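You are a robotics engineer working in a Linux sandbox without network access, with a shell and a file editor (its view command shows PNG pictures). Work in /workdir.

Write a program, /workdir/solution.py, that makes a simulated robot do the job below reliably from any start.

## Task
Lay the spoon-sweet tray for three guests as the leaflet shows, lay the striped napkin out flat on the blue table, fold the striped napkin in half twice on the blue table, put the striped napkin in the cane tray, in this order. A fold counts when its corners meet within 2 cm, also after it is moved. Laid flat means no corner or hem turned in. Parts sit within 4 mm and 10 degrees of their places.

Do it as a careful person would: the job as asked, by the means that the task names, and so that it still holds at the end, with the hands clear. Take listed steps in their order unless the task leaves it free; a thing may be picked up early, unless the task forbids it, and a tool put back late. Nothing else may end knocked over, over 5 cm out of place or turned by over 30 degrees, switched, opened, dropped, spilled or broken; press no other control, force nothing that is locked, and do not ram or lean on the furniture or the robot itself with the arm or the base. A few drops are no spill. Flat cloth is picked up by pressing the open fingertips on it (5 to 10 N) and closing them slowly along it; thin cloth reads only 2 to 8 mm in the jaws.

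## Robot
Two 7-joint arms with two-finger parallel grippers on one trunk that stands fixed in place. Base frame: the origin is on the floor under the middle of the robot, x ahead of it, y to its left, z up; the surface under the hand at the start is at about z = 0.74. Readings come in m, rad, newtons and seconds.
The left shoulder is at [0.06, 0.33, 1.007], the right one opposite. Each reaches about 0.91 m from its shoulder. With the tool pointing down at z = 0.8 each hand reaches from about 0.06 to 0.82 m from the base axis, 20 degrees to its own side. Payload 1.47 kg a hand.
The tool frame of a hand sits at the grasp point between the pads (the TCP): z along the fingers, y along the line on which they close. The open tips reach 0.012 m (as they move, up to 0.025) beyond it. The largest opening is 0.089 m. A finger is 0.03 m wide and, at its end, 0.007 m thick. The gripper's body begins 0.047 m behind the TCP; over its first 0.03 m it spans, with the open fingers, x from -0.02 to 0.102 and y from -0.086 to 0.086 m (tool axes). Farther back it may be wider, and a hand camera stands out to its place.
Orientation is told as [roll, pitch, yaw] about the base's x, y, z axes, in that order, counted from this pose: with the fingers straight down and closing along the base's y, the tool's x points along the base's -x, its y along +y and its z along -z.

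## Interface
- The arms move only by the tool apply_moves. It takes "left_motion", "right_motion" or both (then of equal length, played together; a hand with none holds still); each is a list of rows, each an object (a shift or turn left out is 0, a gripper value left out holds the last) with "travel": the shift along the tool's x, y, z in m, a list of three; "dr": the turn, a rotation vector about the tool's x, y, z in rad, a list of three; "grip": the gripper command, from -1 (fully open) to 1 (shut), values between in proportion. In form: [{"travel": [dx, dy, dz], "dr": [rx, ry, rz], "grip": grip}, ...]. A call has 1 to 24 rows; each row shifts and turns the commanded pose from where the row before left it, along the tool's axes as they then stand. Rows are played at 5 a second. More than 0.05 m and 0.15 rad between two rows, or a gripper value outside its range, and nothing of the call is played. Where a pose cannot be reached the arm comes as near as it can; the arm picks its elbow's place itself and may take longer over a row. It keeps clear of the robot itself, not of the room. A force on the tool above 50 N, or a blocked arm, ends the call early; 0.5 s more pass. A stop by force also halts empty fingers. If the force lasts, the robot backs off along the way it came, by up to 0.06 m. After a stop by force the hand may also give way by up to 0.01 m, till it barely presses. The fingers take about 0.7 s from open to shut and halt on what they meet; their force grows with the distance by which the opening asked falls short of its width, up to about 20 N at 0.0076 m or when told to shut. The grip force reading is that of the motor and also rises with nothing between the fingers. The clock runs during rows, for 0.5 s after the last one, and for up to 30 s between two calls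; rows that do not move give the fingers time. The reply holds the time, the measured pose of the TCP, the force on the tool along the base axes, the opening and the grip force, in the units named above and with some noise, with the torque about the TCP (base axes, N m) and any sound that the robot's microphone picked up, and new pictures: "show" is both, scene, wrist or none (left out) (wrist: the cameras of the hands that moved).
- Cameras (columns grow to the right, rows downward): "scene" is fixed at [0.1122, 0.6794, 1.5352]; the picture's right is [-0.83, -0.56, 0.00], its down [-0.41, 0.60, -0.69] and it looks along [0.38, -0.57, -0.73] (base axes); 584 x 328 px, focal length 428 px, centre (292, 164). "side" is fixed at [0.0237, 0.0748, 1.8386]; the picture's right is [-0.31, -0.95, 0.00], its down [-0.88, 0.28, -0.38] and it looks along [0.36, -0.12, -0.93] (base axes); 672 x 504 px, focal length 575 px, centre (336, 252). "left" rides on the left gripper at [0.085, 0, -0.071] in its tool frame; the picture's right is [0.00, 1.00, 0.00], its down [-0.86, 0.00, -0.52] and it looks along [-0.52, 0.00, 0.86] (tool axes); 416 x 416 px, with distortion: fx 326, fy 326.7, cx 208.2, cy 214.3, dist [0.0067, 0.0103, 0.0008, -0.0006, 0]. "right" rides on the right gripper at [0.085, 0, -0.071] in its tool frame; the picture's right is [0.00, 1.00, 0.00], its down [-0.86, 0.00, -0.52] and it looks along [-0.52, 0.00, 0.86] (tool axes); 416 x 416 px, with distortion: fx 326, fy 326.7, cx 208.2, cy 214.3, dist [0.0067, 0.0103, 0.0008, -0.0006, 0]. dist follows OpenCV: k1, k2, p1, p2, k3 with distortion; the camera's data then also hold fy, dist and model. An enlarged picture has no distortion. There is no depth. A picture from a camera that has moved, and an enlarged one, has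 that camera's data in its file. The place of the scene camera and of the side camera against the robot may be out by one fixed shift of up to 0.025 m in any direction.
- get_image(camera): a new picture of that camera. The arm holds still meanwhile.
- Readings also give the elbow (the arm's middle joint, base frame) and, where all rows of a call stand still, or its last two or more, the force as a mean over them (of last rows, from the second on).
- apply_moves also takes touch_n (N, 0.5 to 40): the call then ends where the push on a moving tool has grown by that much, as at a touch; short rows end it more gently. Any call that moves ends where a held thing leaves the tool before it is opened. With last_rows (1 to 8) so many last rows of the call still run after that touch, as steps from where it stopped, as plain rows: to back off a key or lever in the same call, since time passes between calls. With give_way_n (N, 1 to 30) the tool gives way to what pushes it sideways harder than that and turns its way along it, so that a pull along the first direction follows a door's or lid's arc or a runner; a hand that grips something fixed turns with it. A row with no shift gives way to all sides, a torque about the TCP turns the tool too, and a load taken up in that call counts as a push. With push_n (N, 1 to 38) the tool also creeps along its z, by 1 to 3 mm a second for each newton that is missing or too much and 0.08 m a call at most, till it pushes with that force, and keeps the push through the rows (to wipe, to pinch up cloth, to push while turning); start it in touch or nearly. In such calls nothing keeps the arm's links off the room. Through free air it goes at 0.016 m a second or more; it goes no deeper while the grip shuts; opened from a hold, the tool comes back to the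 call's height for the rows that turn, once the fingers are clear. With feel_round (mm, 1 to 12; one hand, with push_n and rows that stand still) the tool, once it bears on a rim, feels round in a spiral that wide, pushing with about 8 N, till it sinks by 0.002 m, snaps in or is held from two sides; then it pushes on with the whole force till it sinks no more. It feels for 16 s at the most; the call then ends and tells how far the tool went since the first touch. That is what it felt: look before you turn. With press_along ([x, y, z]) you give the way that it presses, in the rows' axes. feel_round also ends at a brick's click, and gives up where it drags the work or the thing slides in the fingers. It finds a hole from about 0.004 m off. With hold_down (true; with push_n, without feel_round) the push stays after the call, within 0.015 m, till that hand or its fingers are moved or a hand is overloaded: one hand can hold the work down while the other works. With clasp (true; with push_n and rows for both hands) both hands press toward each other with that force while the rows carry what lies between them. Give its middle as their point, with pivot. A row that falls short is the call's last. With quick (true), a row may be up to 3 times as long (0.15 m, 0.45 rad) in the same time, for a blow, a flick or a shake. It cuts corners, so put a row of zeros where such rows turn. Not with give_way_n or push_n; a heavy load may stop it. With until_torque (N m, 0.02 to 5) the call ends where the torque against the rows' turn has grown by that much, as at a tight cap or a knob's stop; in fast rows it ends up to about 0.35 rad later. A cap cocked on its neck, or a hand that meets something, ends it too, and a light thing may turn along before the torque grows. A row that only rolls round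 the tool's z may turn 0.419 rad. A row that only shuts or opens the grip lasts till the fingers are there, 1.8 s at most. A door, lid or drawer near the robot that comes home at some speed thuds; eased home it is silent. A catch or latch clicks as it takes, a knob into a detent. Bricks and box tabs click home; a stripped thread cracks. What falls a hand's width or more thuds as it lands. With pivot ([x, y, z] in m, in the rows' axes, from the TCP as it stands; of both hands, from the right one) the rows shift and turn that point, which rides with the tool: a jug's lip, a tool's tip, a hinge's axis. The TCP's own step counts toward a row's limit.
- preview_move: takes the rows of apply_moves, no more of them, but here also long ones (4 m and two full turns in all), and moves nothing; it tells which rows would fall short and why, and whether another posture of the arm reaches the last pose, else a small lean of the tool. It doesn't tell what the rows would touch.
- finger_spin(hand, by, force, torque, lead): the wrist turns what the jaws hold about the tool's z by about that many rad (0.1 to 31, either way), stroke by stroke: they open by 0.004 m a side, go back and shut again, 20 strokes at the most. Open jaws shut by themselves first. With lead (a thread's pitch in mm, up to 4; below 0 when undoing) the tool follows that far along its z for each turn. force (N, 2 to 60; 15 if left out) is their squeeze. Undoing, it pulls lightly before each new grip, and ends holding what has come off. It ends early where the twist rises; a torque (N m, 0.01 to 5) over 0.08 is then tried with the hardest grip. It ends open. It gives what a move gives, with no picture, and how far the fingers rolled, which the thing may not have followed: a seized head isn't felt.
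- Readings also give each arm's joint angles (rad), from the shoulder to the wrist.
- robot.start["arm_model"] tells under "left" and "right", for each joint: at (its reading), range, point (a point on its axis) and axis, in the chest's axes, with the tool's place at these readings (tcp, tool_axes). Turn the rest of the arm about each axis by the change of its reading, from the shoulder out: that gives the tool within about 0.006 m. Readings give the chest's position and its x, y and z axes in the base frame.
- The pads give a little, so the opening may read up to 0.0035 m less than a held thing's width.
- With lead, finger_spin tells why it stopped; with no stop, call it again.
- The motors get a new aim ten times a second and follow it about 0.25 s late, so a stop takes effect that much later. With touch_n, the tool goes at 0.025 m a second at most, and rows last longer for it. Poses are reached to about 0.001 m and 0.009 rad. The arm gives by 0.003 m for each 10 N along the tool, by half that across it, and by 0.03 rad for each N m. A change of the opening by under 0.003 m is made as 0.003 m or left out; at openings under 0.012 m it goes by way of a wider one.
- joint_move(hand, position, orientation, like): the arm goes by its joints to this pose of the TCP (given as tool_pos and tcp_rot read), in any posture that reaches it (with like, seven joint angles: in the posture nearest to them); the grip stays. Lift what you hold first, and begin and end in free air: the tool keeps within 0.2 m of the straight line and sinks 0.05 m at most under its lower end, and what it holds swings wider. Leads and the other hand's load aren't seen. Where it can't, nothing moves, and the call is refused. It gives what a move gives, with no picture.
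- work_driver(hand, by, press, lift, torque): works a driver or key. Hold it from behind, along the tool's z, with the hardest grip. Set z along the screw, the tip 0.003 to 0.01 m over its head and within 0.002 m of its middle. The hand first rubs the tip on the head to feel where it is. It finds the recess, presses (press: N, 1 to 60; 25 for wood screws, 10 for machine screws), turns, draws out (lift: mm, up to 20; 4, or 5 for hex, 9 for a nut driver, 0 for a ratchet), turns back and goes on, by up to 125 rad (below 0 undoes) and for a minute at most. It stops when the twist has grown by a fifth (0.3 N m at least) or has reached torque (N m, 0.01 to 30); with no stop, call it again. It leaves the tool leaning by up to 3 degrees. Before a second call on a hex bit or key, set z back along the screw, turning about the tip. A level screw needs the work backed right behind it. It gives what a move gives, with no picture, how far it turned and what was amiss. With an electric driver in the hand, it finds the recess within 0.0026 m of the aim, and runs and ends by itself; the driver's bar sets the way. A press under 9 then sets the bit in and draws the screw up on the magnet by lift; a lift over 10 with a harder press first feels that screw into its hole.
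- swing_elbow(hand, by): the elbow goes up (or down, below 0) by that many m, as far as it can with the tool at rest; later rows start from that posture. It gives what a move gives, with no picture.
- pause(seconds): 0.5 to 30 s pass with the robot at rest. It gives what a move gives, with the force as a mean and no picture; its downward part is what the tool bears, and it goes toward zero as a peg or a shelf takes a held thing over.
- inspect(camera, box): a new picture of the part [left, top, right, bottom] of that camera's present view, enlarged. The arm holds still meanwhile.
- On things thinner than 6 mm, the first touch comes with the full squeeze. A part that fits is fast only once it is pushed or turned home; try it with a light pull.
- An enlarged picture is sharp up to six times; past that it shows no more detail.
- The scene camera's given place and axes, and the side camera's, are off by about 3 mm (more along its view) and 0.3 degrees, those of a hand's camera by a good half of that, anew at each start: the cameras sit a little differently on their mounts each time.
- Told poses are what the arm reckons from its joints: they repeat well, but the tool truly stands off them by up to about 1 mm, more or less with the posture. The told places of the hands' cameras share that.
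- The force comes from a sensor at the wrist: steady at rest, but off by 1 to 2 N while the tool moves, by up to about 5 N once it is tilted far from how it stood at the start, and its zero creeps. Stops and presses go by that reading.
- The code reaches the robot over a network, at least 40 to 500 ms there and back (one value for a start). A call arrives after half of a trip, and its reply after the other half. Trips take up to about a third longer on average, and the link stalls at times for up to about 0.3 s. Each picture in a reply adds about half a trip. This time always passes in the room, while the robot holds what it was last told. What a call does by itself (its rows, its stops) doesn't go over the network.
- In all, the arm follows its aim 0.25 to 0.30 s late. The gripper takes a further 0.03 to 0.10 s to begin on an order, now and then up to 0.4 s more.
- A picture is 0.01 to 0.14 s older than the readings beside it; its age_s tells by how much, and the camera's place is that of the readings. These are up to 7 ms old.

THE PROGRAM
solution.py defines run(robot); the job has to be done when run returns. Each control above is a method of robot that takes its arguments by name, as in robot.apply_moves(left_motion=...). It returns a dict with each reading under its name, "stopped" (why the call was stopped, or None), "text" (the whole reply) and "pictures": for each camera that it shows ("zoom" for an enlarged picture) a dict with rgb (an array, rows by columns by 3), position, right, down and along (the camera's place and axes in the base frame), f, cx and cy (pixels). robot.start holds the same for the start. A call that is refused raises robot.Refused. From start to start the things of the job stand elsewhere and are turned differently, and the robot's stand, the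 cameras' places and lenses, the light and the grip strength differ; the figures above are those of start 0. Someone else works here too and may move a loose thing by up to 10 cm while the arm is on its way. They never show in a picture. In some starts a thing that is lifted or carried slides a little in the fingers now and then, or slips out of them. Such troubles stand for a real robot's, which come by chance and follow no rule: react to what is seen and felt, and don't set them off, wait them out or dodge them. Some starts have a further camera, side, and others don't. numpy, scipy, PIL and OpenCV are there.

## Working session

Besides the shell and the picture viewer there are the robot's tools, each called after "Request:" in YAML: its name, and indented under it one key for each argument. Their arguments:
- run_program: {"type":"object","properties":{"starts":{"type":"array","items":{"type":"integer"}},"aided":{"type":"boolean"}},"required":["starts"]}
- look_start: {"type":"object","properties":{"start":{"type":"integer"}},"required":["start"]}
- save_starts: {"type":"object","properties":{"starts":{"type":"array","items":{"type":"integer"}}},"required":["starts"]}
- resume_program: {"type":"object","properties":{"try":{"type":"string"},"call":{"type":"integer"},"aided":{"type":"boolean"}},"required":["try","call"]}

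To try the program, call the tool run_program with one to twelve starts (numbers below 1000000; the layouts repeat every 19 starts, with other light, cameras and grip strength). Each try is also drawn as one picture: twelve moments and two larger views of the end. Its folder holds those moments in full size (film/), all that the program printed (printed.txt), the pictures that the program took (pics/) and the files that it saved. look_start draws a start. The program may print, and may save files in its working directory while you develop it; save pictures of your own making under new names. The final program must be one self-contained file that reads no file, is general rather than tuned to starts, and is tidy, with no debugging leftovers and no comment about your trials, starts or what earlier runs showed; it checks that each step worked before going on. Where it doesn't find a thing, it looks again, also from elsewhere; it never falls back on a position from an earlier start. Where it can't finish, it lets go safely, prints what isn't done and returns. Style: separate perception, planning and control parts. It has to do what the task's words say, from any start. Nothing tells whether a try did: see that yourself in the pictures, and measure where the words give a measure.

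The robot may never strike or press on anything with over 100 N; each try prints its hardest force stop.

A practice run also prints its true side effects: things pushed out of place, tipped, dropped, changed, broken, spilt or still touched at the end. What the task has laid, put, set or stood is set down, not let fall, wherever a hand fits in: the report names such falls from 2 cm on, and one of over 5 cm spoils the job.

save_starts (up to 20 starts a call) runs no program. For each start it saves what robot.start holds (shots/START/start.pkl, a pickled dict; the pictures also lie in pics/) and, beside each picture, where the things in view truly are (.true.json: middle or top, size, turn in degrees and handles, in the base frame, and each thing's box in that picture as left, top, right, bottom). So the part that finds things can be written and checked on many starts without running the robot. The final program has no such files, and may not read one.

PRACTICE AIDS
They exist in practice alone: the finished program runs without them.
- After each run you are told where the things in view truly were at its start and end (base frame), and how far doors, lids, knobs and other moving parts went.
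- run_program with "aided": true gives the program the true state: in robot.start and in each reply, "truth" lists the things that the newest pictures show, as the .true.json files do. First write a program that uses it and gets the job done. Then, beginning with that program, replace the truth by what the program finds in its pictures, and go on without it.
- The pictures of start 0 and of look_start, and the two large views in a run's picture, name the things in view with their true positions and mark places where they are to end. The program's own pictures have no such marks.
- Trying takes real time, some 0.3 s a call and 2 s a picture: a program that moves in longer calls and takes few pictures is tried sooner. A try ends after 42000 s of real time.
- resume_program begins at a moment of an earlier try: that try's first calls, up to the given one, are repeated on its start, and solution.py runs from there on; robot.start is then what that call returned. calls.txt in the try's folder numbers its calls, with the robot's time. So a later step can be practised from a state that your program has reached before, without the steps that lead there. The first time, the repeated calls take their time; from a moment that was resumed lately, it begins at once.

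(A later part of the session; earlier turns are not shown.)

```bash
cd /workdir/dev; cat p3_planning.py p5_tray.py p9_run.py
```

```text
# ======================================================================================
# Planning
# ======================================================================================

PARKED = {"left": Pose([0.25, 0.62, 1.10], 4.1), "right": Pose([0.25, -0.62, 1.10], 2.2)}
SURVEY_SPOTS = {"left": [(0.38, 0.32), (0.38, 0.08), (0.62, 0.08), (0.84, 0.14), (0.62, 0.32), (0.62, 0.55), (0.38, 0.55)],
                "right": [(0.38, -0.45), (0.62, -0.45), (0.62, -0.18), (0.38, -0.18)]}
TILTS = (0.0, -0.2, 0.2, -0.4, 0.4, -0.55)
TILT_COST = 5.0


@dataclass
class Grip:
    """How a kind is held: its width, the room left on each side before and after, and how high the fingertips are."""
    width: float
    room_before: float
    room_after: float
    tips_at: float

    def opening(self, room):
        return self.width + 2 * room

    def holds(self, opening):
        return abs(opening - self.width + 0.0015) < 0.004


GRIPS = {"jar": Grip(0.049, 0.008, 0.004, 0.032), "glass": Grip(0.0475, 0.008, 0.004, 0.047),
         "dish": Grip(0.058, 0.007, 0.003, 0.018), "fork": Grip(0.0105, 0.01, 0.007, 0.072)}


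def hand_points(opening):
    """Points on the outside of fingers, gripper, camera and wrist, in the tool's frame."""
    tip = tip_length(opening)
    points = [(x, side * min(opening / 2 + out, 0.086), tip - back) for side in (-1, 1) for x in (-0.015, 0, 0.015)
              for out, back in ((0, 0), (0.007, 0), (0.013, 0.01), (0.013, 0.025), (0.014, 0.04),
                                (0.022, 0.052), (0.034, 0.064), (0.048, 0.078))]
    points += [(x, y, -0.047) for x in (-0.022, 0, 0.022) for y in np.linspace(-0.05, 0.05, 5)]
    points += [(x, y, z) for x, z in ((-0.046, -0.07), (0.068, -0.06), (0.09, -0.052), (0.103, -0.075))
               for y in (-0.018, 0, 0.018)]
    points += [(*(0.055 * heading(angle)), z) for angle in np.arange(8) * np.pi / 4 for z in (-0.11, -0.17, -0.24)]
    return np.array(points)


def clearance(poses, body, solids):
    """For each pose, the least distance from points that ride with the tool to the solids."""
    points = np.array([pose.p + body @ pose.R.T for pose in poses])
    least = np.full(len(poses), 1.0)
    for solid in solids:
        if solid.gap(np.array([pose.xy for pose in poses])).min() > 0.2:
            continue
        gap, over = solid.gap(points), points[..., 2] - TABLE_Z - solid.lift - solid.kind.height
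        apart = np.hypot(np.maximum(gap, 0), np.maximum(over, 0)) + np.minimum(np.maximum(gap, over), 0)
        least = np.minimum(least, apart.min(1))
    return least


def apart_from(solids, thing):
    """The solids without the thing itself, what it stands on, and the forks in its row."""
    return [solid for solid in solids if solid.gap(thing.xy) > (0.05 if solid.kind is thing.kind is FORK else 0)]


def grasp_pose(thing, yaw, tilt):
    grip = GRIPS[thing.kind.name]
    rise = (tip_length(grip.width) if abs(tilt) < 0.3 or grip.tips_at < 0.02 else 0.018) * np.cos(tilt)
    rise += 0.015 * abs(np.sin(tilt)) * (grip.tips_at < 0.02)
    return Pose(lifted(thing.xy, thing.lift + grip.tips_at + rise), yaw, heading(yaw) * tilt)


def best_grasp(hand, thing, tilt, room, solids):
    """The cheapest way to have the open jaws around a thing, and its cost."""
    yaws = thing.yaw + np.arange(0, 2 * np.pi, np.pi if thing.kind is FORK else np.pi / 36)
    poses = [grasp_pose(thing, yaw, tilt) for yaw in yaws]
    reach = np.array([min(reach_margin(hand, pose), reach_margin(hand, pose.moved(up=0.11))) for pose in poses])
    clear = clearance(poses, hand_points(GRIPS[thing.kind.name].opening(room)), apart_from(solids, thing))
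    twist = np.array([abs(arm_posture(hand, pose)[2] - np.pi) for pose in poses])
    in_row = [solid.xy - thing.xy for solid in solids if solid.kind is thing.kind is FORK and dist(solid.xy, thing.xy) < 0.06]
    hidden = np.array([any(offset @ heading(yaw) < -0.01 for offset in in_row) for yaw in yaws])
    cost = (2e4 * np.maximum(0.015 - clear, 0) ** 2 + 50 * (clear < 0.001) + 40 * np.maximum(0.03 - reach, 0)
            + 1000 * (reach < 0) + 0.1 * twist + TILT_COST * abs(tilt) + 2 * hidden)
    return poses[cost.argmin()], cost.min()


@dataclass
class Transfer:
    hand: str
    tilt: float
    pick: Pose
    place: Pose
    cost: float


def plan_transfer(part, goal, solids, hands=HANDS):
    """Chooses the hand, its tilt, and how it stands at a part and at the part's goal."""
    grip, plans = GRIPS[part.kind.name], []
    for tilt in TILTS:
        if plans and min(plan.cost for plan in plans) < 2 * TILT_COST * abs(tilt):
            continue
        for hand in hands:
            pick, pick_cost = best_grasp(hand, part, tilt, grip.room_before, solids)
            place, place_cost = best_grasp(hand, goal, tilt, grip.room_after, apart_from(solids, part))
            plans.append(Transfer(hand, tilt, pick, place, pick_cost + place_cost + 0.3 * (hand == "right")))
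    return min(plans, key=lambda plan: plan.cost)


def plan_route(hand, start, goal, body, solids, margin=0.02):
    """Poses that lead up, across and down, no higher than the things in between ask for."""
    goal = wound(hand, goal)
    count = int(max(dist(start.xy, goal.xy) / 0.02, abs(goal.yaw - start.yaw) / 0.2)) + 2
    line = [start.mix(goal, t) for t in np.linspace(0, 1, count)]
    nearest = min(0.26, *(dist(pose.xy, SHOULDER[hand][:2]) for pose in (start, goal)))
    for i, pose in enumerate(line):
        out = pose.xy - SHOULDER[hand][:2]
        line[i] = pose.moved(unit(out) * max(nearest - np.linalg.norm(out), 0))
    height = min(start.height, goal.height)
    while height < 0.36 and clearance([pose.at_height(height) for pose in line], body, solids).min() < margin:
        height += 0.01
    first, last = max(start.height, height), max(goal.height, height)
    across = [line[i].at_height(first + (last - first) * i / (count - 1)) for i in (*range(0, count - 1, 6), count - 1)]
    return across + [goal]


def survey_pose(hand, spot, slant):
    out = spot - SHOULDER[hand][:2]
    return viewing_pose(lifted(spot, 0), 0.47, bearing(out) + np.pi, slant - 2 * max(np.linalg.norm(out) - 0.62, 0), 0.08)


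def calibration_poses(hand, tray, solids):
    """Upright poses over the tray, at two heights and turned both ways."""
    out = tray.xy - SHOULDER[hand][:2]
    for radius, low in itertools.product(np.arange(np.clip(np.linalg.norm(out), 0.31, 0.68), 0.3, -0.01), (0.11, 0.15, 0.19)):
        spot = SHOULDER[hand][:2] + unit(out) * radius
        poses = [Pose(lifted(spot, low + rise), bearing(out) + turn * np.pi)
                 for turn, rise in ((0.5, 0.13), (0.5, 0.0), (1.0, 0.0), (1.5, 0.0), (1.5, 0.13))]
        if (min(reach_margin(hand, pose) for pose in poses) > 0.01
                and clearance(poses, hand_points(MAX_OPENING), solids).min() > 0.015):
            break
    return poses



HOVER = 0.095
PROBES = [np.array(step) * (0.0016, 0.002) for step in sorted(
    itertools.product(range(-4, 5), range(-2, 3)), key=lambda step: np.hypot(step[0], 1.7 * step[1]))][:23]


@dataclass
class Hold:
    """A part in the jaws: where its foot and its outline are in the tool's frame."""
    part: Thing
    plan: Transfer
    grasp: Pose
    foot: np.ndarray
    outline: np.ndarray


class TrayLayer:
    """Sets the jar, the glasses, the dishes and the forks into the serving tray."""

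    def __init__(self, bench):
        self.bench, self.arms, self.scene = bench, bench.arms, bench.scene

    def lay(self):
        for kind in (JAR, GLASS, DISH):
            for place in POCKETS[kind.name]:
                persist(f"a {kind.name} is not in its pocket", self.seat_part, kind, place)
        for slot in self.fork_order():
            persist("a fork is not in the rack", self.stand_fork, slot)

    def fork_order(self):
        """The rack's slots, beginning farthest from the camera, so that no fork hides the next slot."""
        scene = self.scene
        plan = plan_transfer(scene.block_fork(SLOTS[1]), scene.rack_fork(SLOTS[1]), scene.solids())
        return sorted(SLOTS, key=lambda slot: -scene.rack_fork(slot).xy @ heading(plan.place.yaw))

    def seat_part(self, kind, place):
        scene = self.scene
        parts = [part for part in scene.loose if part.kind is kind]
        if not parts:
            self.bench.survey()
            raise Setback("it is not to be seen")
        part = min(parts, key=lambda part: (part.lift == 0, dist(part.xy, scene.tray.xy)))
        hold = self.pick(part, lambda: part, lambda: scene.seat(kind, place))
        scene.loose.remove(part)
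        self.put(hold, lambda: scene.seat(kind, place))
        found = scene.seat(kind, place)
        seen = scene.refresh(self.bench.look(hold.plan.hand), found)
        note('SEATED', kind.name, (found.xy - scene.seat(kind, place).xy) * 1000, seen)
        if seen and dist(found.xy, scene.seat(kind, place).xy) > 0.004:
            scene.loose.append(found)
            raise Setback("it does not sit in it")
        scene.seated.append((kind, place))

    def stand_fork(self, slot):
        scene = self.scene
        if not scene.forks_in_block:
            raise Trouble("a fork is not in the rack: none is left in the block")
        source = min(scene.forks_in_block, key=lambda slot: (slot == SLOTS[1], scene.block_fork(slot).xy[0]))
        hold = self.pick(scene.block, lambda: scene.block_fork(source), lambda: scene.rack_fork(slot))
        scene.forks_in_block.remove(source)
        self.put(hold, lambda: scene.rack_fork(slot))
        scene.forks_in_rack.append(slot)
        view = self.bench.look(hold.plan.hand)

    def hover_over(self, mark, part, goal):
        """Plans a part's transfer and brings the open hand over it, again if a close look shows things moved."""
        bench, scene = self.bench, self.scene
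        grip = GRIPS[part().kind.name]
        for _ in range(4):
            plan = plan_transfer(part(), goal(), scene.solids())
            note('PLAN', part().kind.name, plan)
            planned = [thing.xy for thing in scene.standing()]
            bench.take_turn(plan.hand)
            bench.calibrate(plan.hand, scene.tray)
            bench.travel(plan.hand, plan.pick.moved(up=HOVER), grip.opening(grip.room_before))
            view = bench.look(plan.hand)
            if not scene.refresh(view, mark):
                bench.survey()
                raise Setback("it is not where it was")
            for thing in scene.loose:
                if thing is not mark and dist(thing.xy, mark.xy) < 0.15 and view.sees(thing.corners()) > 0.8:
                    scene.refresh(view, thing)
            if max(dist(xy, thing.xy) for xy, thing in zip(planned, scene.standing())) < 0.012:
                return plan
        raise Setback("it is never found where it was last seen")

    def pick(self, mark, part, goal):
        """Grips a part, whose place follows from the `mark`; `part` and `goal` tell where they are now."""
        arms, plan = self.arms, self.hover_over(mark, part, goal)
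        part, hand = part(), plan.hand
        grip = GRIPS[part.kind.name]
        yaw = plan.pick.yaw + (wrap(part.yaw - plan.pick.yaw, np.pi) if part.kind is FORK else 0)
        grasp = grasp_pose(part, yaw, plan.tilt)
        above = grasp.moved(up=part.kind.height - grip.tips_at + 0.006)
        arms.go(hand, above)
        arms.settle(hand, above, tolerance=0.001)
        if arms.go(hand, grasp, touch_n=8) != "done":
            arms.go(hand, grasp.moved(up=HOVER))
            raise Setback("the fingers met something")
        arms.settle(hand, grasp)
        arms.set_opening([hand], max(grip.width - 0.009, 0), rows=5)
        if not grip.holds(arms.opening(hand)):
            self.let_go(hand, grip.opening(grip.room_before))
            raise Setback("the jaws missed it")
        grasp = arms.pose(hand)
        return Hold(part, plan, grasp, (lifted(part.xy, part.lift) - grasp.p) @ grasp.R * [1, 0, 1],
                    (part.corners() - grasp.p) @ grasp.R)

    def let_go(self, hand, opening):
        arms = self.arms
        arms.set_opening([hand], opening, rows=4)
        arms.go(hand, arms.pose(hand).moved(up=0.04), speed=0.08)
        arms.go(hand, arms.pose(hand).moved(up=HOVER - 0.04))

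    def in_hand(self, hold):
        """The held part as it stands now."""
        pose = self.arms.pose(hold.plan.hand)
        foot = pose.p + pose.R @ hold.foot
        return Thing(hold.part.kind, foot[:2], pose.yaw, foot[2] - TABLE_Z)

    def check_hold(self, hold):
        """Gives up a part that has left the jaws, and sets one back that has slid far in them."""
        hand = hold.plan.hand
        if not GRIPS[hold.part.kind.name].holds(self.arms.opening(hand)):
            self.arms.rest()
            if self.arms.squeeze(hand) > 4:
                self.put_back(hold)
            self.bench.survey()
            raise Setback("it slipped in the fingers")

    def held_over(self, hold, goal, height, offset=(0.0, 0.0)):
        """The pose that holds a part's foot at a height over its goal, offset along the tool's level axes."""
        yaw = hold.plan.place.yaw + (wrap(goal.yaw - hold.plan.place.yaw, np.pi) if goal.kind is FORK else 0)
        pose = Pose([0, 0, 0], yaw, heading(yaw) * hold.plan.tilt)
        return pose.at(lifted(goal.xy + turn2(yaw) @ offset, height) - pose.R @ hold.foot)

    def aim(self, hold, goal, rim):
        """Holds a part over its goal as a close look shows it; looks from higher up if the tray is not there."""
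        bench, scene, hand = self.bench, self.scene, hold.plan.hand
        for rise in (0.13, 0.2, None):
            bench.travel(hand, self.held_over(hold, goal(), rim + 0.06), load=hold.outline)
            self.check_hold(hold)
            landmark = scene.rack() if goal().kind is FORK else Thing(POCKET[goal().kind.name], goal().xy)
            if scene.align_tray(bench.look(hand), landmark, self.in_hand(hold)) or not rise:
                return
            bench.travel(hand, self.held_over(hold, goal(), rim + rise), load=hold.outline)
            scene.refresh(bench.look(hand), scene.tray, [self.in_hand(hold)], least_shift=0.008)

    def probe(self, hold, start, lowest):
        """Lowers a part from a pose until it touches. Gives its foot's height then, or None without a touch."""
        arms, hand = self.arms, hold.plan.hand
        touched = arms.go(hand, start, touch_n=5) != "done"
        if not touched:
            arms.settle(hand, start, hold.foot)
            down = lowest - self.in_hand(hold).lift
            touched = arms.go(hand, arms.pose(hand).moved(up=down), speed=0.007, touch_n=3) != "done"
        return self.in_hand(hold).lift if touched else None

    def put(self, hold, goal):
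        """Carries a part to its goal and lowers it, at places round about while it meets the rim.
        A part may have slid in the jaws, so a step between two touches tells the floor as well as its height does."""
        arms, hand, grip = self.arms, hold.plan.hand, GRIPS[hold.part.kind.name]
        rim, floor = RACK_TOP if hold.part.kind is FORK else CORK_TOP, goal().lift
        arms.go(hand, arms.pose(hand).moved(up=0.045), speed=0.08)
        self.check_hold(hold)
        offsets, touches, clear = list(PROBES), [], rim + 0.012
        for count in range(len(PROBES)):
            if not touches or count % 6 == 3:
                self.aim(hold, goal, rim)
            offset = offsets.pop(0)
            depth = self.probe(hold, self.held_over(hold, goal(), clear, offset), floor - 0.005)
            note('DOWN', hold.part.kind.name, count, offset * 1000, depth or 0.0)
            self.check_hold(hold)
            if depth is None or depth > rim + 0.018:
                arms.go(hand, arms.pose(hand).moved(up=0.03), speed=0.05)
                offsets, touches = list(PROBES), []
                continue
            if depth < rim - 0.005 or any((rim - floor) / 2 < other - depth < rim - floor + 0.003 for other, _ in touches):
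                return self.let_go(hand, grip.opening(grip.room_after))
            lower = [spot for other, spot in touches if depth - other > (rim - floor) / 2]
            offsets = lower[:1] + offsets
            touches = [(depth, offset)] + ([] if lower else touches)
            clear = depth + 0.004 + (rim - floor) * (depth < floor + 0.018)
            arms.go(hand, arms.pose(hand).moved(up=clear - depth), speed=0.05)
        self.put_back(hold)
        self.bench.survey()
        raise Setback("it does not go in")

    def put_back(self, hold):
        """Sets a part down where it was taken from."""
        part, hand, grip = hold.part, hold.plan.hand, GRIPS[hold.part.kind.name]
        self.arms.go(hand, self.arms.pose(hand).moved(up=0.04), speed=0.08)
        self.bench.travel(hand, hold.grasp.moved(up=0.06), load=hold.outline + (0, 0, 0.04))
        self.probe(hold, hold.grasp.moved(up=0.035), part.lift - 0.005)
        self.let_go(hand, grip.opening(grip.room_after))
        if part.kind is FORK:
            self.scene.forks_in_block.insert(0, min(SLOTS, key=lambda slot: dist(self.scene.block.outward(slot), part.xy)))


def run(robot):
    bench = Bench(robot)
    try:
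        bench.survey()
        TrayLayer(bench).lay()
        NapkinFolder(bench).tidy_away()
    except Trouble as trouble:
        print("Not done:", trouble)
    for hand in HANDS:
        bench.park(hand)
```

```bash
cd /workdir/dev; cat p2b_napkin.py p3b_napkin.py
```

```text
NAPKIN_SIDE = 0.27
NAPKIN = Kind("napkin", (NAPKIN_SIDE / 2, NAPKIN_SIDE / 2), 0.0, 0.002, period=np.pi / 2)
SHORTEST_SIDES = np.array([(0.26, 0.26), (0.122, 0.255), (0.12, 0.12)])
LONGEST_SIDES = np.array([(0.29, 0.29), (0.15, 0.292), (0.152, 0.158)])
DEEPEST_FLAWS = (0.0085, 0.016, 0.016)
STRIPE_FROM_HEM = {True: 0.0445, False: 0.032}
REDNESS = np.array([1.0, -1.0, 0.0])


def is_cloth(colour):
    return colour @ WARMTH > 0.3


def patch(xs, ys):
    return np.array(list(itertools.product(np.atleast_1d(xs), np.atleast_1d(ys))))


@dataclass
class Tip:
    """A place where the napkin's outline juts out: the way it points, the angle that the outline turns by,
    and how much it looks like one of the napkin's own corners."""
    xy: np.ndarray
    outward: np.ndarray
    turn: float
    likeness: float


@dataclass
class Flaw:
    """A place on the napkin's proper outline, and how far inside of it the cloth ends."""
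    xy: np.ndarray
    outward: np.ndarray
    depth: float


class Cloth:
    """The napkin as views from above show it: the patch of warm colour on the table that has the most red in it."""

    def __init__(self, views, grid, scene):
        self.grid = grid
        in_picture = colour_field(views, grid, 0.001, lambda colour: 1) > 0
        views = [view.without(scene.solids()) for view in views]
        warm = colour_field(views, grid, 0.001, is_cloth) * (scene.table.gap(grid.xy) < -0.002)
        self.red = colour_field(views, grid, 0.001, lambda colour: np.clip((colour @ REDNESS - 0.5) / 0.4, 0, 1))
        labels, count = ndimage.label(ndimage.binary_opening(warm > 0.5, iterations=2))
        reds = ndimage.sum_labels(self.red, labels, np.arange(1, count + 2))
        self.mask = ndimage.binary_fill_holes(labels == reds.argmax() + 1)
        self.share = self.mask.sum() * (grid.cell / NAPKIN_SIDE) ** 2
        self.found = self.share > 0.08
        self.whole = self.found and in_picture[ndimage.binary_dilation(self.mask, iterations=3)].all()
        self.inside = (ndimage.distance_transform_edt(self.mask) - ndimage.distance_transform_edt(~self.mask)) * grid.cell
        if self.found:
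            self.centre = grid.xy[self.mask].mean(0)
            self.outline = grid.xy[self.mask & ~ndimage.binary_erosion(self.mask)]

    def box(self):
        return box_round(self.outline)

    def corners(self):
        """The outline's four outermost points, counterclockwise."""
        ways = heading(self.box().yaw + (np.arange(4) + 0.5) * np.pi / 2)
        return self.outline[(self.outline @ ways).argmax(0)]

    def tips(self):
        """The places that stay outermost over a wide range of directions, counterclockwise."""
        ways = heading(np.arange(120) * np.pi / 60)
        outermost, tips = self.outline[(self.outline @ ways).argmax(0)], []
        close = np.linalg.norm(outermost[:, None] - outermost, axis=-1) < 0.008
        while close.sum(1).max() >= 8:
            group = close[close.sum(1).argmax()].copy()
            outward = unit(ways[:, group].sum(1))
            xy = self.outline[(self.outline @ outward).argmax()]
            tips.append(Tip(xy, outward, group.sum() * np.pi / 60, self.corner_likeness(xy)))
            close[group] = close[:, group] = False
        return sorted(tips, key=lambda tip: bearing(tip.outward))

    def corner_likeness(self, xy):
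        """How well two hems at a right angle, with the first stripe at its proper distance, fit at a point."""
        spots = xy + patch((-0.002, 0, 0.002), (-0.002, 0, 0.002))
        angles, short, best = np.arange(0, 2 * np.pi, 0.06), np.linspace(0.003, 0.024, 6), 0.0
        cloth, red = self.mask.astype(np.float32), self.red
        for red_hem, mirror in itertools.product((True, False), (1, -1)):
            stripe = STRIPE_FROM_HEM[red_hem]
            long = np.linspace(0.003, stripe + 0.005, 10)
            tests = [(1 - cloth, patch(short - 0.004, (-0.003, -0.007))), (1 - cloth, patch((-0.003, -0.007), long - 0.004)),
                     (cloth, patch(short, 0.002)), (cloth, patch(0.002, long)),
                     (cloth - red, patch(short[:4], np.linspace(0.008, stripe - 0.01, 4))),
                     (red, patch(short[:4], (stripe - 0.003, stripe + 0.003))),
                     (0.3 + 0.7 * red if red_hem else 1 - red, patch(short, 0.0015))]
            axes = np.stack([heading(angles).T, mirror * heading(angles + np.pi / 2).T], 1)
            shares = [self.grid.read(layer, spots[:, None, None] + points @ axes).mean(-1) for layer, points in tests]
            best = max(best, np.prod(shares, 0).max())
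        return best

    def frame(self):
        """The points where straight lines along the four sides meet."""
        corners, lines = self.corners(), []
        for a, b in zip(corners, np.roll(corners, -1, 0)):
            along, across = ((self.outline - a) @ turn2(bearing(b - a))).T
            side = self.outline[(np.abs(along - dist(a, b) / 2) < 0.43 * dist(a, b) + 0.002) & (np.abs(across) < 0.05)]
            dx, dy, x, y = cv2.fitLine(np.float32(1000 * side), cv2.DIST_HUBER, 2, 0.01, 0.01).ravel()
            lines.append((dy, -dx, (dy * x - dx * y) / 1000))
        pairs = [np.array([lines[k - 1], lines[k]]) for k in range(4)]
        return np.array([np.linalg.lstsq(pair[:, :2], pair[:, 2], rcond=None)[0] for pair in pairs])

    def flaw(self):
        """Where the napkin falls shortest of its frame."""
        frame = self.frame()
        spots = np.vstack(np.linspace(frame, np.roll(frame, 1, 0), 40))
        worst = spots[self.grid.read(self.inside, spots).argmin()]
        ranges = np.linalg.norm(self.outline - worst, axis=1)
        near = self.outline[ranges < 1.15 * ranges.min() + 1e-4].mean(0)
        return Flaw(worst, unit(unit(worst - near) + unit(worst - self.centre)), -self.grid.read(self.inside, worst))

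    def lies_folded(self, folds):
        """Whether the outline is that of the napkin folded so many times, with no corner or hem turned in."""
        sides = np.array([np.sort(np.linalg.norm(four - np.roll(four, 1, 0), axis=1)) for four in (self.corners(), self.frame())])
        return ((sides > SHORTEST_SIDES[folds].repeat(2)).all() and (sides < LONGEST_SIDES[folds].repeat(2)).all()
                and self.flaw().depth < DEEPEST_FLAWS[folds])

    def agrees_with(self, view, scene):
        """Whether a closer view still shows the napkin's edge where it was."""
        colour, seen = view.without(scene.solids()).sample(lifted(self.grid.xy, 0.001))
        band = seen & (np.abs(np.abs(self.inside) - 0.012) < 0.005) & (scene.table.gap(self.grid.xy) < -0.005)
        return band.sum() < 300 or (is_cloth(colour) == self.mask)[band].mean() > (0.85 if self.share > 0.9 else 0.72)


def corner_near(view, guess, outward, scene):
    """The napkin's outermost point in some way near a guess, or None where that is not in plain sight."""
    grid = Grid.around(guess, 0.07, 0.001)
    colour, seen = view.without(scene.solids()).sample(lifted(grid.xy, 0.002))
    cloth = grid.xy[ndimage.binary_opening(seen & is_cloth(colour) & (scene.table.gap(grid.xy) < 0), iterations=2)]
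    if len(cloth) > 200:
        corner = cloth[(cloth @ outward).argmax()]
        if grid.read(ndimage.binary_erosion(seen, iterations=6), corner):
            return corner


def stripes_in(view, scene):
    """The smallest rectangle round the napkin's stripes near the cane tray, or None if none lie in that tray."""
    grid = Grid.around(scene.basket.xy, 0.16, 0.001)
    view = view.without([solid for solid in scene.solids() if solid is not scene.basket])
    red = grid.xy[ndimage.binary_opening(colour_field([view], grid, 0.01, lambda colour: colour @ REDNESS > 1.0) > 0.5, iterations=2)]
    if (scene.basket.gap(red) < -0.01).sum() > 200:
        return box_round(red)


def lies_stowed(stripes, basket):
    return (stripes is not None and basket.gap(stripes.corners()).max() < 0.0
            and 0.045 < min(stripes.kind.half) and abs(max(stripes.kind.half) - NAPKIN_SIDE / 4) < 0.011)


FINGERTIP = patch(np.linspace(-0.014, 0.014, 15), np.linspace(0.0005, 0.0065, 4))
STOW_OPENING = 0.06
TIP_LENGTH = 0.025


@dataclass
class Style:
    """A way to pinch: a light push well inside the edge takes the top layer alone, a firm one takes all.
    `cover` is the share of each fingertip that lies on the cloth; `turn` turns the jaws from across a hem to along it."""
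    opening: float
    push: float
    cover: float = 1.0
    inset: float = 0.0
    turn: float = 0.0


PLAIN = Style(0.038, 6, 0.55)
OTHER_STYLES = [Style(0.038, 3, inset=0.004), Style(0.038, 4, 0.5, turn=np.pi / 2), PLAIN,
                Style(0.044, 3, inset=0.025), Style(0.05, 7, inset=0.012)]
FOLD_STYLES = [Style(0.038, 5, 0.55), Style(0.038, 8, 0.55)]


def plan_site(table, solids):
    """Where the napkin can lie flat with room round it and in reach of both hands."""
    ground, grid = Grid((0.05, -0.75), (0.95, 0.55), 0.002), Grid((0.3, -0.5), (0.7, 0.3), 0.004)
    free = 0.01 - table.gap(ground.xy)
    for solid in solids:
        free = np.minimum(free, solid.gap(ground.xy) - 0.2 * np.clip(solid.lift + solid.kind.height - 0.04, 0, 0.12))
    steps, best = np.linspace(-0.5, 0.5, 14) * NAPKIN_SIDE, None
    for yaw in np.arange(-0.4, 0.7, 0.05):
        site = Thing(NAPKIN, np.zeros(2), yaw)
        room = ground.read(free, grid.xy[:, :, None] + site.outward(patch(steps, steps))).min(-1)
        reach = np.ones(grid.shape)
        for hand, end in itertools.product(HANDS, (-1, 1)):
            out = np.linalg.norm(grid.xy + site.outward((end * 0.13, SIDE[hand] * 0.12)) - SHOULDER[hand][:2], axis=-1)
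            reach = np.minimum(reach, np.minimum(0.70 - out, out - 0.24))
        merit = np.minimum(room, 0.03) + 0.05 * room + 0.2 * np.minimum(reach, 0.1) + np.minimum(reach, 0.02) - 0.02 * abs(yaw)
        cell = np.unravel_index(merit.argmax(), grid.shape)
        if best is None or merit[cell] > best[0]:
            best = merit[cell], Thing(NAPKIN, grid.xy[cell], yaw)
    return best[1]


def overview_pose(hand, spot, distance, turn=0.0):
    """A pose that looks straight down on a spot, or at a slant where that is out of reach."""
    yaw = bearing(spot - SHOULDER[hand][:2]) + np.pi + turn
    poses = [viewing_pose(lifted(spot, 0), distance, yaw, slant, 0.1) for slant in (0.1, 0.0, 0.2, -0.1, 0.3, -0.2, -0.35)]
    return max(poses, key=lambda pose: min(reach_margin(hand, pose), 0.02))


def plan_shift(basket, site, table, solids):
    """The shortest way to slide the cane tray well clear of the napkin's site."""
    shifts = [length * heading(angle) for length in np.arange(0, 0.3, 0.01) for angle in np.arange(-2.4, -0.4, 0.15)]

    def room(shift):
        edge = np.vstack([Thing(BASKET, basket.xy + part * shift, basket.yaw).corners() for part in (0.5, 1.0)])
        return min(site.gap(edge[len(edge) // 2:]).min() - 0.08, 2 * (0.03 - table.gap(edge).max()),
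                   0.66 - dist(basket.xy + shift, SHOULDER["right"][:2]),
                   *(solid.gap(edge).min() - 0.01 for solid in solids), 0.0)

    return max(shifts, key=room)


def rim_grasp(basket, shift, solids):
    """The pose with the jaws astride a wall of the cane tray that is best in reach before and after a shift."""
    def merit(pose):
        ends = [pose, pose.moved(shift)]
        return (min(*(reach_margin("right", end) for end in ends), 0.04) - 0.03 * abs(unit(pose.xy - basket.xy) @ turn2(np.pi / 2) @ unit(shift))
                + min(clearance(ends, hand_points(0.03), solids).min(), 0.02))

    return max((Pose(lifted(basket.xy + 0.092 * heading(wall), 0.037), wall + turn)
                for wall in basket.yaw + np.arange(4) * np.pi / 2 for turn in (-np.pi / 2, np.pi / 2)), key=merit)


def fingertips_at(hand, xy, height, yaw):
    """The pose with the shut fingertips at a point, leaning along the arm as far as its reach asks for."""
    out, best = unit(xy - SHOULDER[hand][:2]), None
    for lean in sorted(np.linspace(-0.7, 0.7, 15), key=abs) if height > 0.03 else (0.0,):
        pose = Pose([0, 0, 0], yaw, lean * out)
        pose = pose.at(lifted(xy, height) - TIP_LENGTH * pose.R[:, 2])
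        margin = reach_margin(hand, pose)
        if best is None or margin > best[0]:
            best = margin, pose
        if margin > 0.02:
            break
    return best[1]


@dataclass
class Line:
    """The level line between the hands' fingertips. Its yaw is the way ahead, with the left hand on the left;
    A line without span is one hand's place."""
    middle: np.ndarray
    yaw: float
    span: float
    height: float = 0.0

    @staticmethod
    def between(left, right):
        return Line((left + right) / 2, bearing(left - right) - np.pi / 2, dist(left, right))

    def end(self, hand):
        return self.middle + SIDE[hand] * self.span / 2 * heading(self.yaw + np.pi / 2)

    def moved(self, ahead, height):
        return replace(self, middle=self.middle + ahead * heading(self.yaw), height=height)

    def pose(self, hand, turn):
        return fingertips_at(hand, self.end(hand), self.height, self.yaw + turn)


def hoist(first, last):
    """Lines that lead from the table up to where the cloth hangs, rising before they go across."""
    return [Line(first.middle + (last.middle - first.middle) * t ** 1.5, first.yaw + (last.yaw - first.yaw) * t ** 1.5,
                 first.span, first.height + (last.height - first.height) * np.sin(t * np.pi / 2))
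            for t in np.linspace(0, 1, 7)[1:]]


def touching_down(last, way, length, run):
    """The two lines between which hanging cloth first touches the table, while it is already on its way."""
    return [last.moved(-way * (length + run + 0.035), length + 0.014), last.moved(-way * (length + run - 0.015), length - 0.008)]


def drape(last, way, length, run):
    """Lines along which cloth of a length, hanging from the hands, is drawn onto the table in the way ahead (1)
    or back (-1), and is drawn on by `run` to straighten it."""
    return touching_down(last, way, length, run) + [last.moved(-way * 0.035, 0.035), last.moved(0, last.height + 0.012), last]


@dataclass
class Pinch:
    """Where open jaws press on the cloth, and how the hand moves while they shut."""
    xy: np.ndarray
    closing: np.ndarray
    style: Style
    shift: np.ndarray = (0.0, 0.0)


def pinch_near(cloth, xy, closing, style):
    """The spot nearest to a point at which both open fingertips lie on the cloth."""
    spots = xy + patch(*[np.arange(-0.07, 0.07, 0.0015)] * 2)
    axes = np.array([turn2(np.pi / 2) @ closing, closing])
    tips = [spots[:, None] + side * (FINGERTIP + (0, style.opening / 2)) @ axes for side in (-1, 1)]
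    covered = np.min([(cloth.grid.read(cloth.inside, tip) > style.inset).mean(1) for tip in tips], 0)
    return spots[(np.linalg.norm(spots - xy, axis=1) + np.maximum(style.cover - covered, 0)).argmin()]


@dataclass
class Carry:
    """Cloth is pinched, taken up along some lines and laid down along others; `turns` are the tools' yaws on a line."""
    pinches: dict
    turns: dict
    up: list
    down: list
    margin: float

    def start_pose(self, hand):
        return Pose(lifted(self.pinches[hand].xy, TIP_LENGTH), bearing(self.pinches[hand].closing) + np.pi / 2)

    def poses(self, lines):
        return {hand: [line.pose(hand, turn) for line in lines] for hand, turn in self.turns.items()}


def plan_carry(pinches, first, up, down, solids):
    """Turns each tool the way round that leaves the most room to its joints, to the things about and to the other arm."""
    options, best = {hand: [] for hand in pinches}, None
    for (hand, pinch), sign in itertools.product(pinches.items(), (1, -1)):
        turn = bearing(sign * pinch.closing) + np.pi / 2 - first.yaw
        poses = [Pose(lifted(pinch.xy, TIP_LENGTH), first.yaw + turn)] + [line.pose(hand, turn) for line in up + down]
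        twists = np.array([arm_posture(hand, pose)[2] for pose in poses])
        swept = poses[:1] + [a.mix(b, t) for a, b in zip(poses, poses[1:]) for t in np.arange(1, 0, -0.03 / max(dist(a.p, b.p), 0.03))]
        margin = min(*(reach_margin(hand, pose) for pose in poses), 2 - np.abs(np.diff(twists)).max(initial=0),
                     clearance(swept, hand_points(pinch.style.opening), solids).min() + 0.005)
        options[hand].append((replace(pinch, closing=sign * pinch.closing), turn, poses, margin, np.abs(twists - np.pi).max()))
    for choice in itertools.product(*options.values()):
        chosen, turns, tracks, margins, twists = zip(*choice)
        apart = [arms_apart(dict(zip(pinches, poses))) - 0.004 for poses in zip(*tracks) if len(poses) == 2]
        margin = min([*margins, *apart])
        merit = min(margin, 0.015) - 0.001 * sum(twists)
        if best is None or merit > best[0]:
            best = merit, Carry(dict(zip(pinches, chosen)), dict(zip(pinches, turns)), up, down, margin)
    return best[1]


def plan_tug(cloth, tip, style, hanging, site, solids):
    """One hand draws a tip of the napkin across its site: low over the table, or with a length of it hanging."""
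    across = turn2(np.pi / 2) @ tip.outward
    pinch, carries = Pinch(pinch_near(cloth, tip.xy, across, replace(style, cover=style.cover ** 2)), across, style), []
    first = Line(pinch.xy, bearing(tip.outward), 0.0)
    for swing, radius in itertools.product((1.1, 1.4, 0.7, 1.8, 0.0, -0.7, -1.4, -1.8, 2.4, -2.4), (0.14, 0.1)):
        last = Line(site.xy + radius * heading(first.yaw + swing), first.yaw + (1 if hanging else 0.6) * swing, 0.0, 0.006)
        down = drape(last, 1, hanging, 0.0) if hanging else [replace(last, height=0.025), last]
        up = hoist(first, down[0]) if hanging else [replace(first, height=0.025)]
        carries.append(plan_carry({"right": pinch}, first, up, down, solids))
        if carries[-1].margin > 0.008:
            break
    return max(carries, key=lambda carry: carry.margin)


def hem_pinches(cloth, hem, style):
    """Pinches that plough up the ends of a hem, the line that the hands then hold,
    the way ahead (1) or back (-1) that leads out of the napkin, and how much of it will hang."""
    way, pinches = -np.sign((cloth.centre - hem.middle) @ heading(hem.yaw)), {}
    for hand in HANDS:
        inward = -way * heading(hem.yaw + way * SIDE[hand] * style.turn)
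        pinches[hand] = Pinch(pinch_near(cloth, hem.end(hand), inward, style), inward, style, inward * style.opening / 2)
    first = Line.between(*(pinches[hand].xy + pinches[hand].shift for hand in HANDS))
    return pinches, first, way, NAPKIN_SIDE - style.opening * np.cos(style.turn) - style.inset - 0.005


def plan_spreading(cloth, left, right, style, site, solids):
    """Both hands take two tips, let the napkin hang from them, and draw it onto its site."""
    (pinches, first, way, hanging), carries = hem_pinches(cloth, Line.between(left.xy, right.xy), style), []
    for run, aside in ((0.04, 0.0), (0.02, 0.0), (0.0, 0.0), (0.0, 0.025)):
        last = Line(site.outward((way * (hanging - NAPKIN_SIDE / 2), aside)), first.yaw + wrap(site.yaw - first.yaw), first.span, 0.004)
        down = drape(last, way, hanging, run)
        widest = [replace(line, span=NAPKIN_SIDE + 0.006) for line in down]
        carries.append(plan_carry(pinches, first, hoist(first, down[0]), widest, solids))
        if carries[-1].margin > 0.008:
            break
    return max(carries, key=lambda carry: carry.margin)


def plan_wipe(flaw, solids):
    """Shut jaws press just inside a flaw and open, so that one finger holds the napkin and the other strokes outward."""
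    xy, opening = flaw.xy - (2 * flaw.depth + 0.015) * flaw.outward, 2 * flaw.depth + 0.019
    pinch, line = Pinch(xy, flaw.outward, Style(opening, OPT['wipe']), flaw.outward * opening / 2), Line(xy, 0.0, 0.0, 0.01)
    return max((plan_carry({hand: pinch}, line, [], [replace(line, middle=xy + pinch.shift)], solids) for hand in HANDS[::-1]),
               key=lambda carry: min(carry.margin, 0.01))


def edge_merit(cloth, a, b):
    """How likely two tips are the ends of one of the napkin's hems."""
    length, ahead = dist(a.xy, b.xy), turn2(np.pi / 2) @ unit(b.xy - a.xy)
    across = (cloth.outline - a.xy) @ ahead
    beyond = min(across.max(), -across.min())
    if length < 0.12:
        return -np.inf
    return (sum(tip.likeness + 0.5 * min(tip.turn, 1.4) for tip in (a, b)) - 25 * beyond
            - 6 * max(NAPKIN_SIDE - 0.005 - length, 0) - 30 * max(length - NAPKIN_SIDE - 0.012, 0))


@dataclass
class Doubling:
    """A carry that lays the napkin's lower part one way, and its upper part back over that in the `way` given.
    `hem` is where the free hem is to lie; the hands hold the other hem's corners at `offsets` from them."""
    carry: Carry
    way: float
    upper: float
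    hem: Line
    offsets: dict

    def upper_lines(self, hem):
        """The lines that bring the held hem over a hem on the table."""
        last = Line.between(*(hem.end(hand) + turn2(hem.yaw) @ self.offsets[hand] for hand in HANDS))
        last.span = self.carry.up[0].span
        steps = ((self.upper - 0.03, self.upper - OPT['sag']), (0.028, 0.03), (0.0, 0.018), (0.0, 0.008))
        return [last.moved(-self.way * back, height) for back, height in steps]

    def hanging_part(self, line):
        """The room that the napkin takes up below the hands."""
        return Thing(Kind("napkin", (0.05, line.span / 2 + 0.025), 0.0, line.height + 0.01), line.moved(-self.way * 0.04, 0).middle, line.yaw)


def hems_of(cloth):
    """The sides of a four-cornered outline that are not much longer than the others, each both ways round."""
    corners = cloth.corners()
    hems = [Line.between(corners[k], corners[k - step]) for k in range(4) for step in (1, 3)]
    return [hem for hem in hems if hem.span < 1.4 * min(other.span for other in hems)]


def next_fold_margin(half, solids):
    """How well both hands can take one end of the napkin where it lies folded once."""
    lines = [Line(half.outward((0, end * 0.11)), half.yaw + turn * np.pi / 2, 0.127) for end in (-1, 1) for turn in (-1, 1)]
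    return max(plan_carry({hand: Pinch(line.end(hand), heading(line.yaw), PLAIN) for hand in HANDS}, line, [], [], solids).margin
               for line in lines)


def plan_doubling(cloth, hems, lower, style, site, table, solids):
    """Both hands let the napkin hang by one of these hems and lay it down doubled, with a length `lower` beneath:
    on the left of the site, where both hands reach, and turned so that they can take it up again."""
    options, best = [], None
    for hem in hems:
        pinches, first, way, hanging = grip = hem_pinches(cloth, replace(hem, span=hem.span - 0.008), style)
        if abs(wrap(first.yaw - site.yaw)) < 2.2 and plan_carry(pinches, first, [], [], solids).margin > -0.005:
            options += [(abs(swing) + 10 * dist(shift, (0, 0.03)), hem, grip, swing, shift) for swing, shift in itertools.product(
                np.linspace(-1.75, 1.75, 15), patch((-0.04, 0.0, 0.04), (-0.01, 0.03, 0.07)))]
    for _, hem, (pinches, first, way, hanging), swing, shift in sorted(options, key=lambda option: option[0]):
        half = Thing(Kind("napkin", (lower / 2, hem.span / 2), 0.0, 0.0), site.outward(shift), first.yaw + swing)
        ground = np.vstack([half.corners(), half.corners()[:, :2] @ np.eye(2, 3) + way * 0.03 * np.append(heading(half.yaw), 0)])
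        margin = min(-table.gap(ground).max(), *(solid.gap(ground).min() - 0.005 for solid in solids))
        if best and margin < min(best.carry.margin, 0.01):
            continue
        if hem.span > 0.75 * NAPKIN_SIDE:
            margin = min(margin, next_fold_margin(half, solids) if lower < 0.15 else 0.1 * (0.4 - abs(wrap(half.yaw - site.yaw))))
        if best and margin < min(best.carry.margin, 0.01):
            continue
        middle, upper = Line(half.xy, half.yaw, first.span), hanging - lower
        turning = middle.moved(-way * (lower / 2 + OPT['lag']), upper + 0.004)
        down = touching_down(turning.moved(-way * upper, 0), -way, hanging, OPT['lag'] + OPT['run']) + [turning]
        doubling = Doubling(Carry(pinches, {}, hoist(first, down[0]), down, 0.0), way, upper, replace(middle.moved(way * lower / 2, 0), span=hem.span),
                            {hand: (first.end(hand) - hem.end(hand)) @ turn2(hem.yaw) for hand in HANDS})
        checked = plan_carry(pinches, first, doubling.carry.up, down + doubling.upper_lines(doubling.hem), solids)
        doubling.carry = replace(checked, down=down, margin=min(checked.margin, margin))
        if best is None or doubling.carry.margin > best.carry.margin:
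            best = doubling
        if best.carry.margin > 0.006:
            break
    return best


def plan_stowing(cloth, spine, basket, solids):
    """One hand ploughs up the middle of the last fold's spine, which lies in a known way from the napkin's middle,
    and draws the napkin into the cane tray."""
    box = cloth.box()
    yaw = spine + wrap(box.yaw - spine, np.pi / 2)
    ahead, hanging, carries = heading(yaw), NAPKIN_SIDE / 2 + 0.003 - STOW_OPENING, []
    hem = (cloth.outline - box.xy) @ np.array([ahead, heading(yaw + np.pi / 2)]).T
    edge = box.xy + hem[np.abs(hem[:, 1]) < 0.015, 0].max() * ahead
    pinch = Pinch(edge + (0.003 - STOW_OPENING / 2) * ahead, -ahead, Style(STOW_OPENING, 8), -ahead * STOW_OPENING / 2)
    first = Line(pinch.xy + pinch.shift, yaw, 0.0)
    for turn in sorted(wrap(basket.yaw - yaw, np.pi / 2) + np.arange(-2, 3) * np.pi / 2, key=abs):
        last = Line(basket.xy + (hanging - NAPKIN_SIDE / 4 + 0.008) * heading(yaw + turn), yaw + turn, 0.0, 0.01)
        down = drape(last, 1, hanging + 0.005, 0.02)
        up = [replace(first, height=0.05), replace(first, height=0.14), replace(down[0], height=0.14)]
        carries.append(plan_carry({"right": pinch}, first, up, down, solids))
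    return max(carries, key=lambda carry: min(carry.margin, 0.01))


def plan_fetching(stripes, basket, site, solids):
    """One hand lifts the napkin out of the cane tray by any part, and draws it onto its site."""
    xy = basket.outward(np.clip(basket.inward(stripes.xy), -0.04, 0.04))
    first = Line(xy, bearing(site.xy - xy), 0.0)
    down = drape(Line(site.xy + 0.08 * heading(first.yaw), first.yaw, 0.0, 0.006), 1, 0.18, 0.0)
    pinch = Pinch(xy, heading(basket.yaw), Style(0.05, 10))
    return plan_carry({"right": pinch}, first, [replace(first, height=0.25)], down, [solid for solid in solids if solid is not basket])
```

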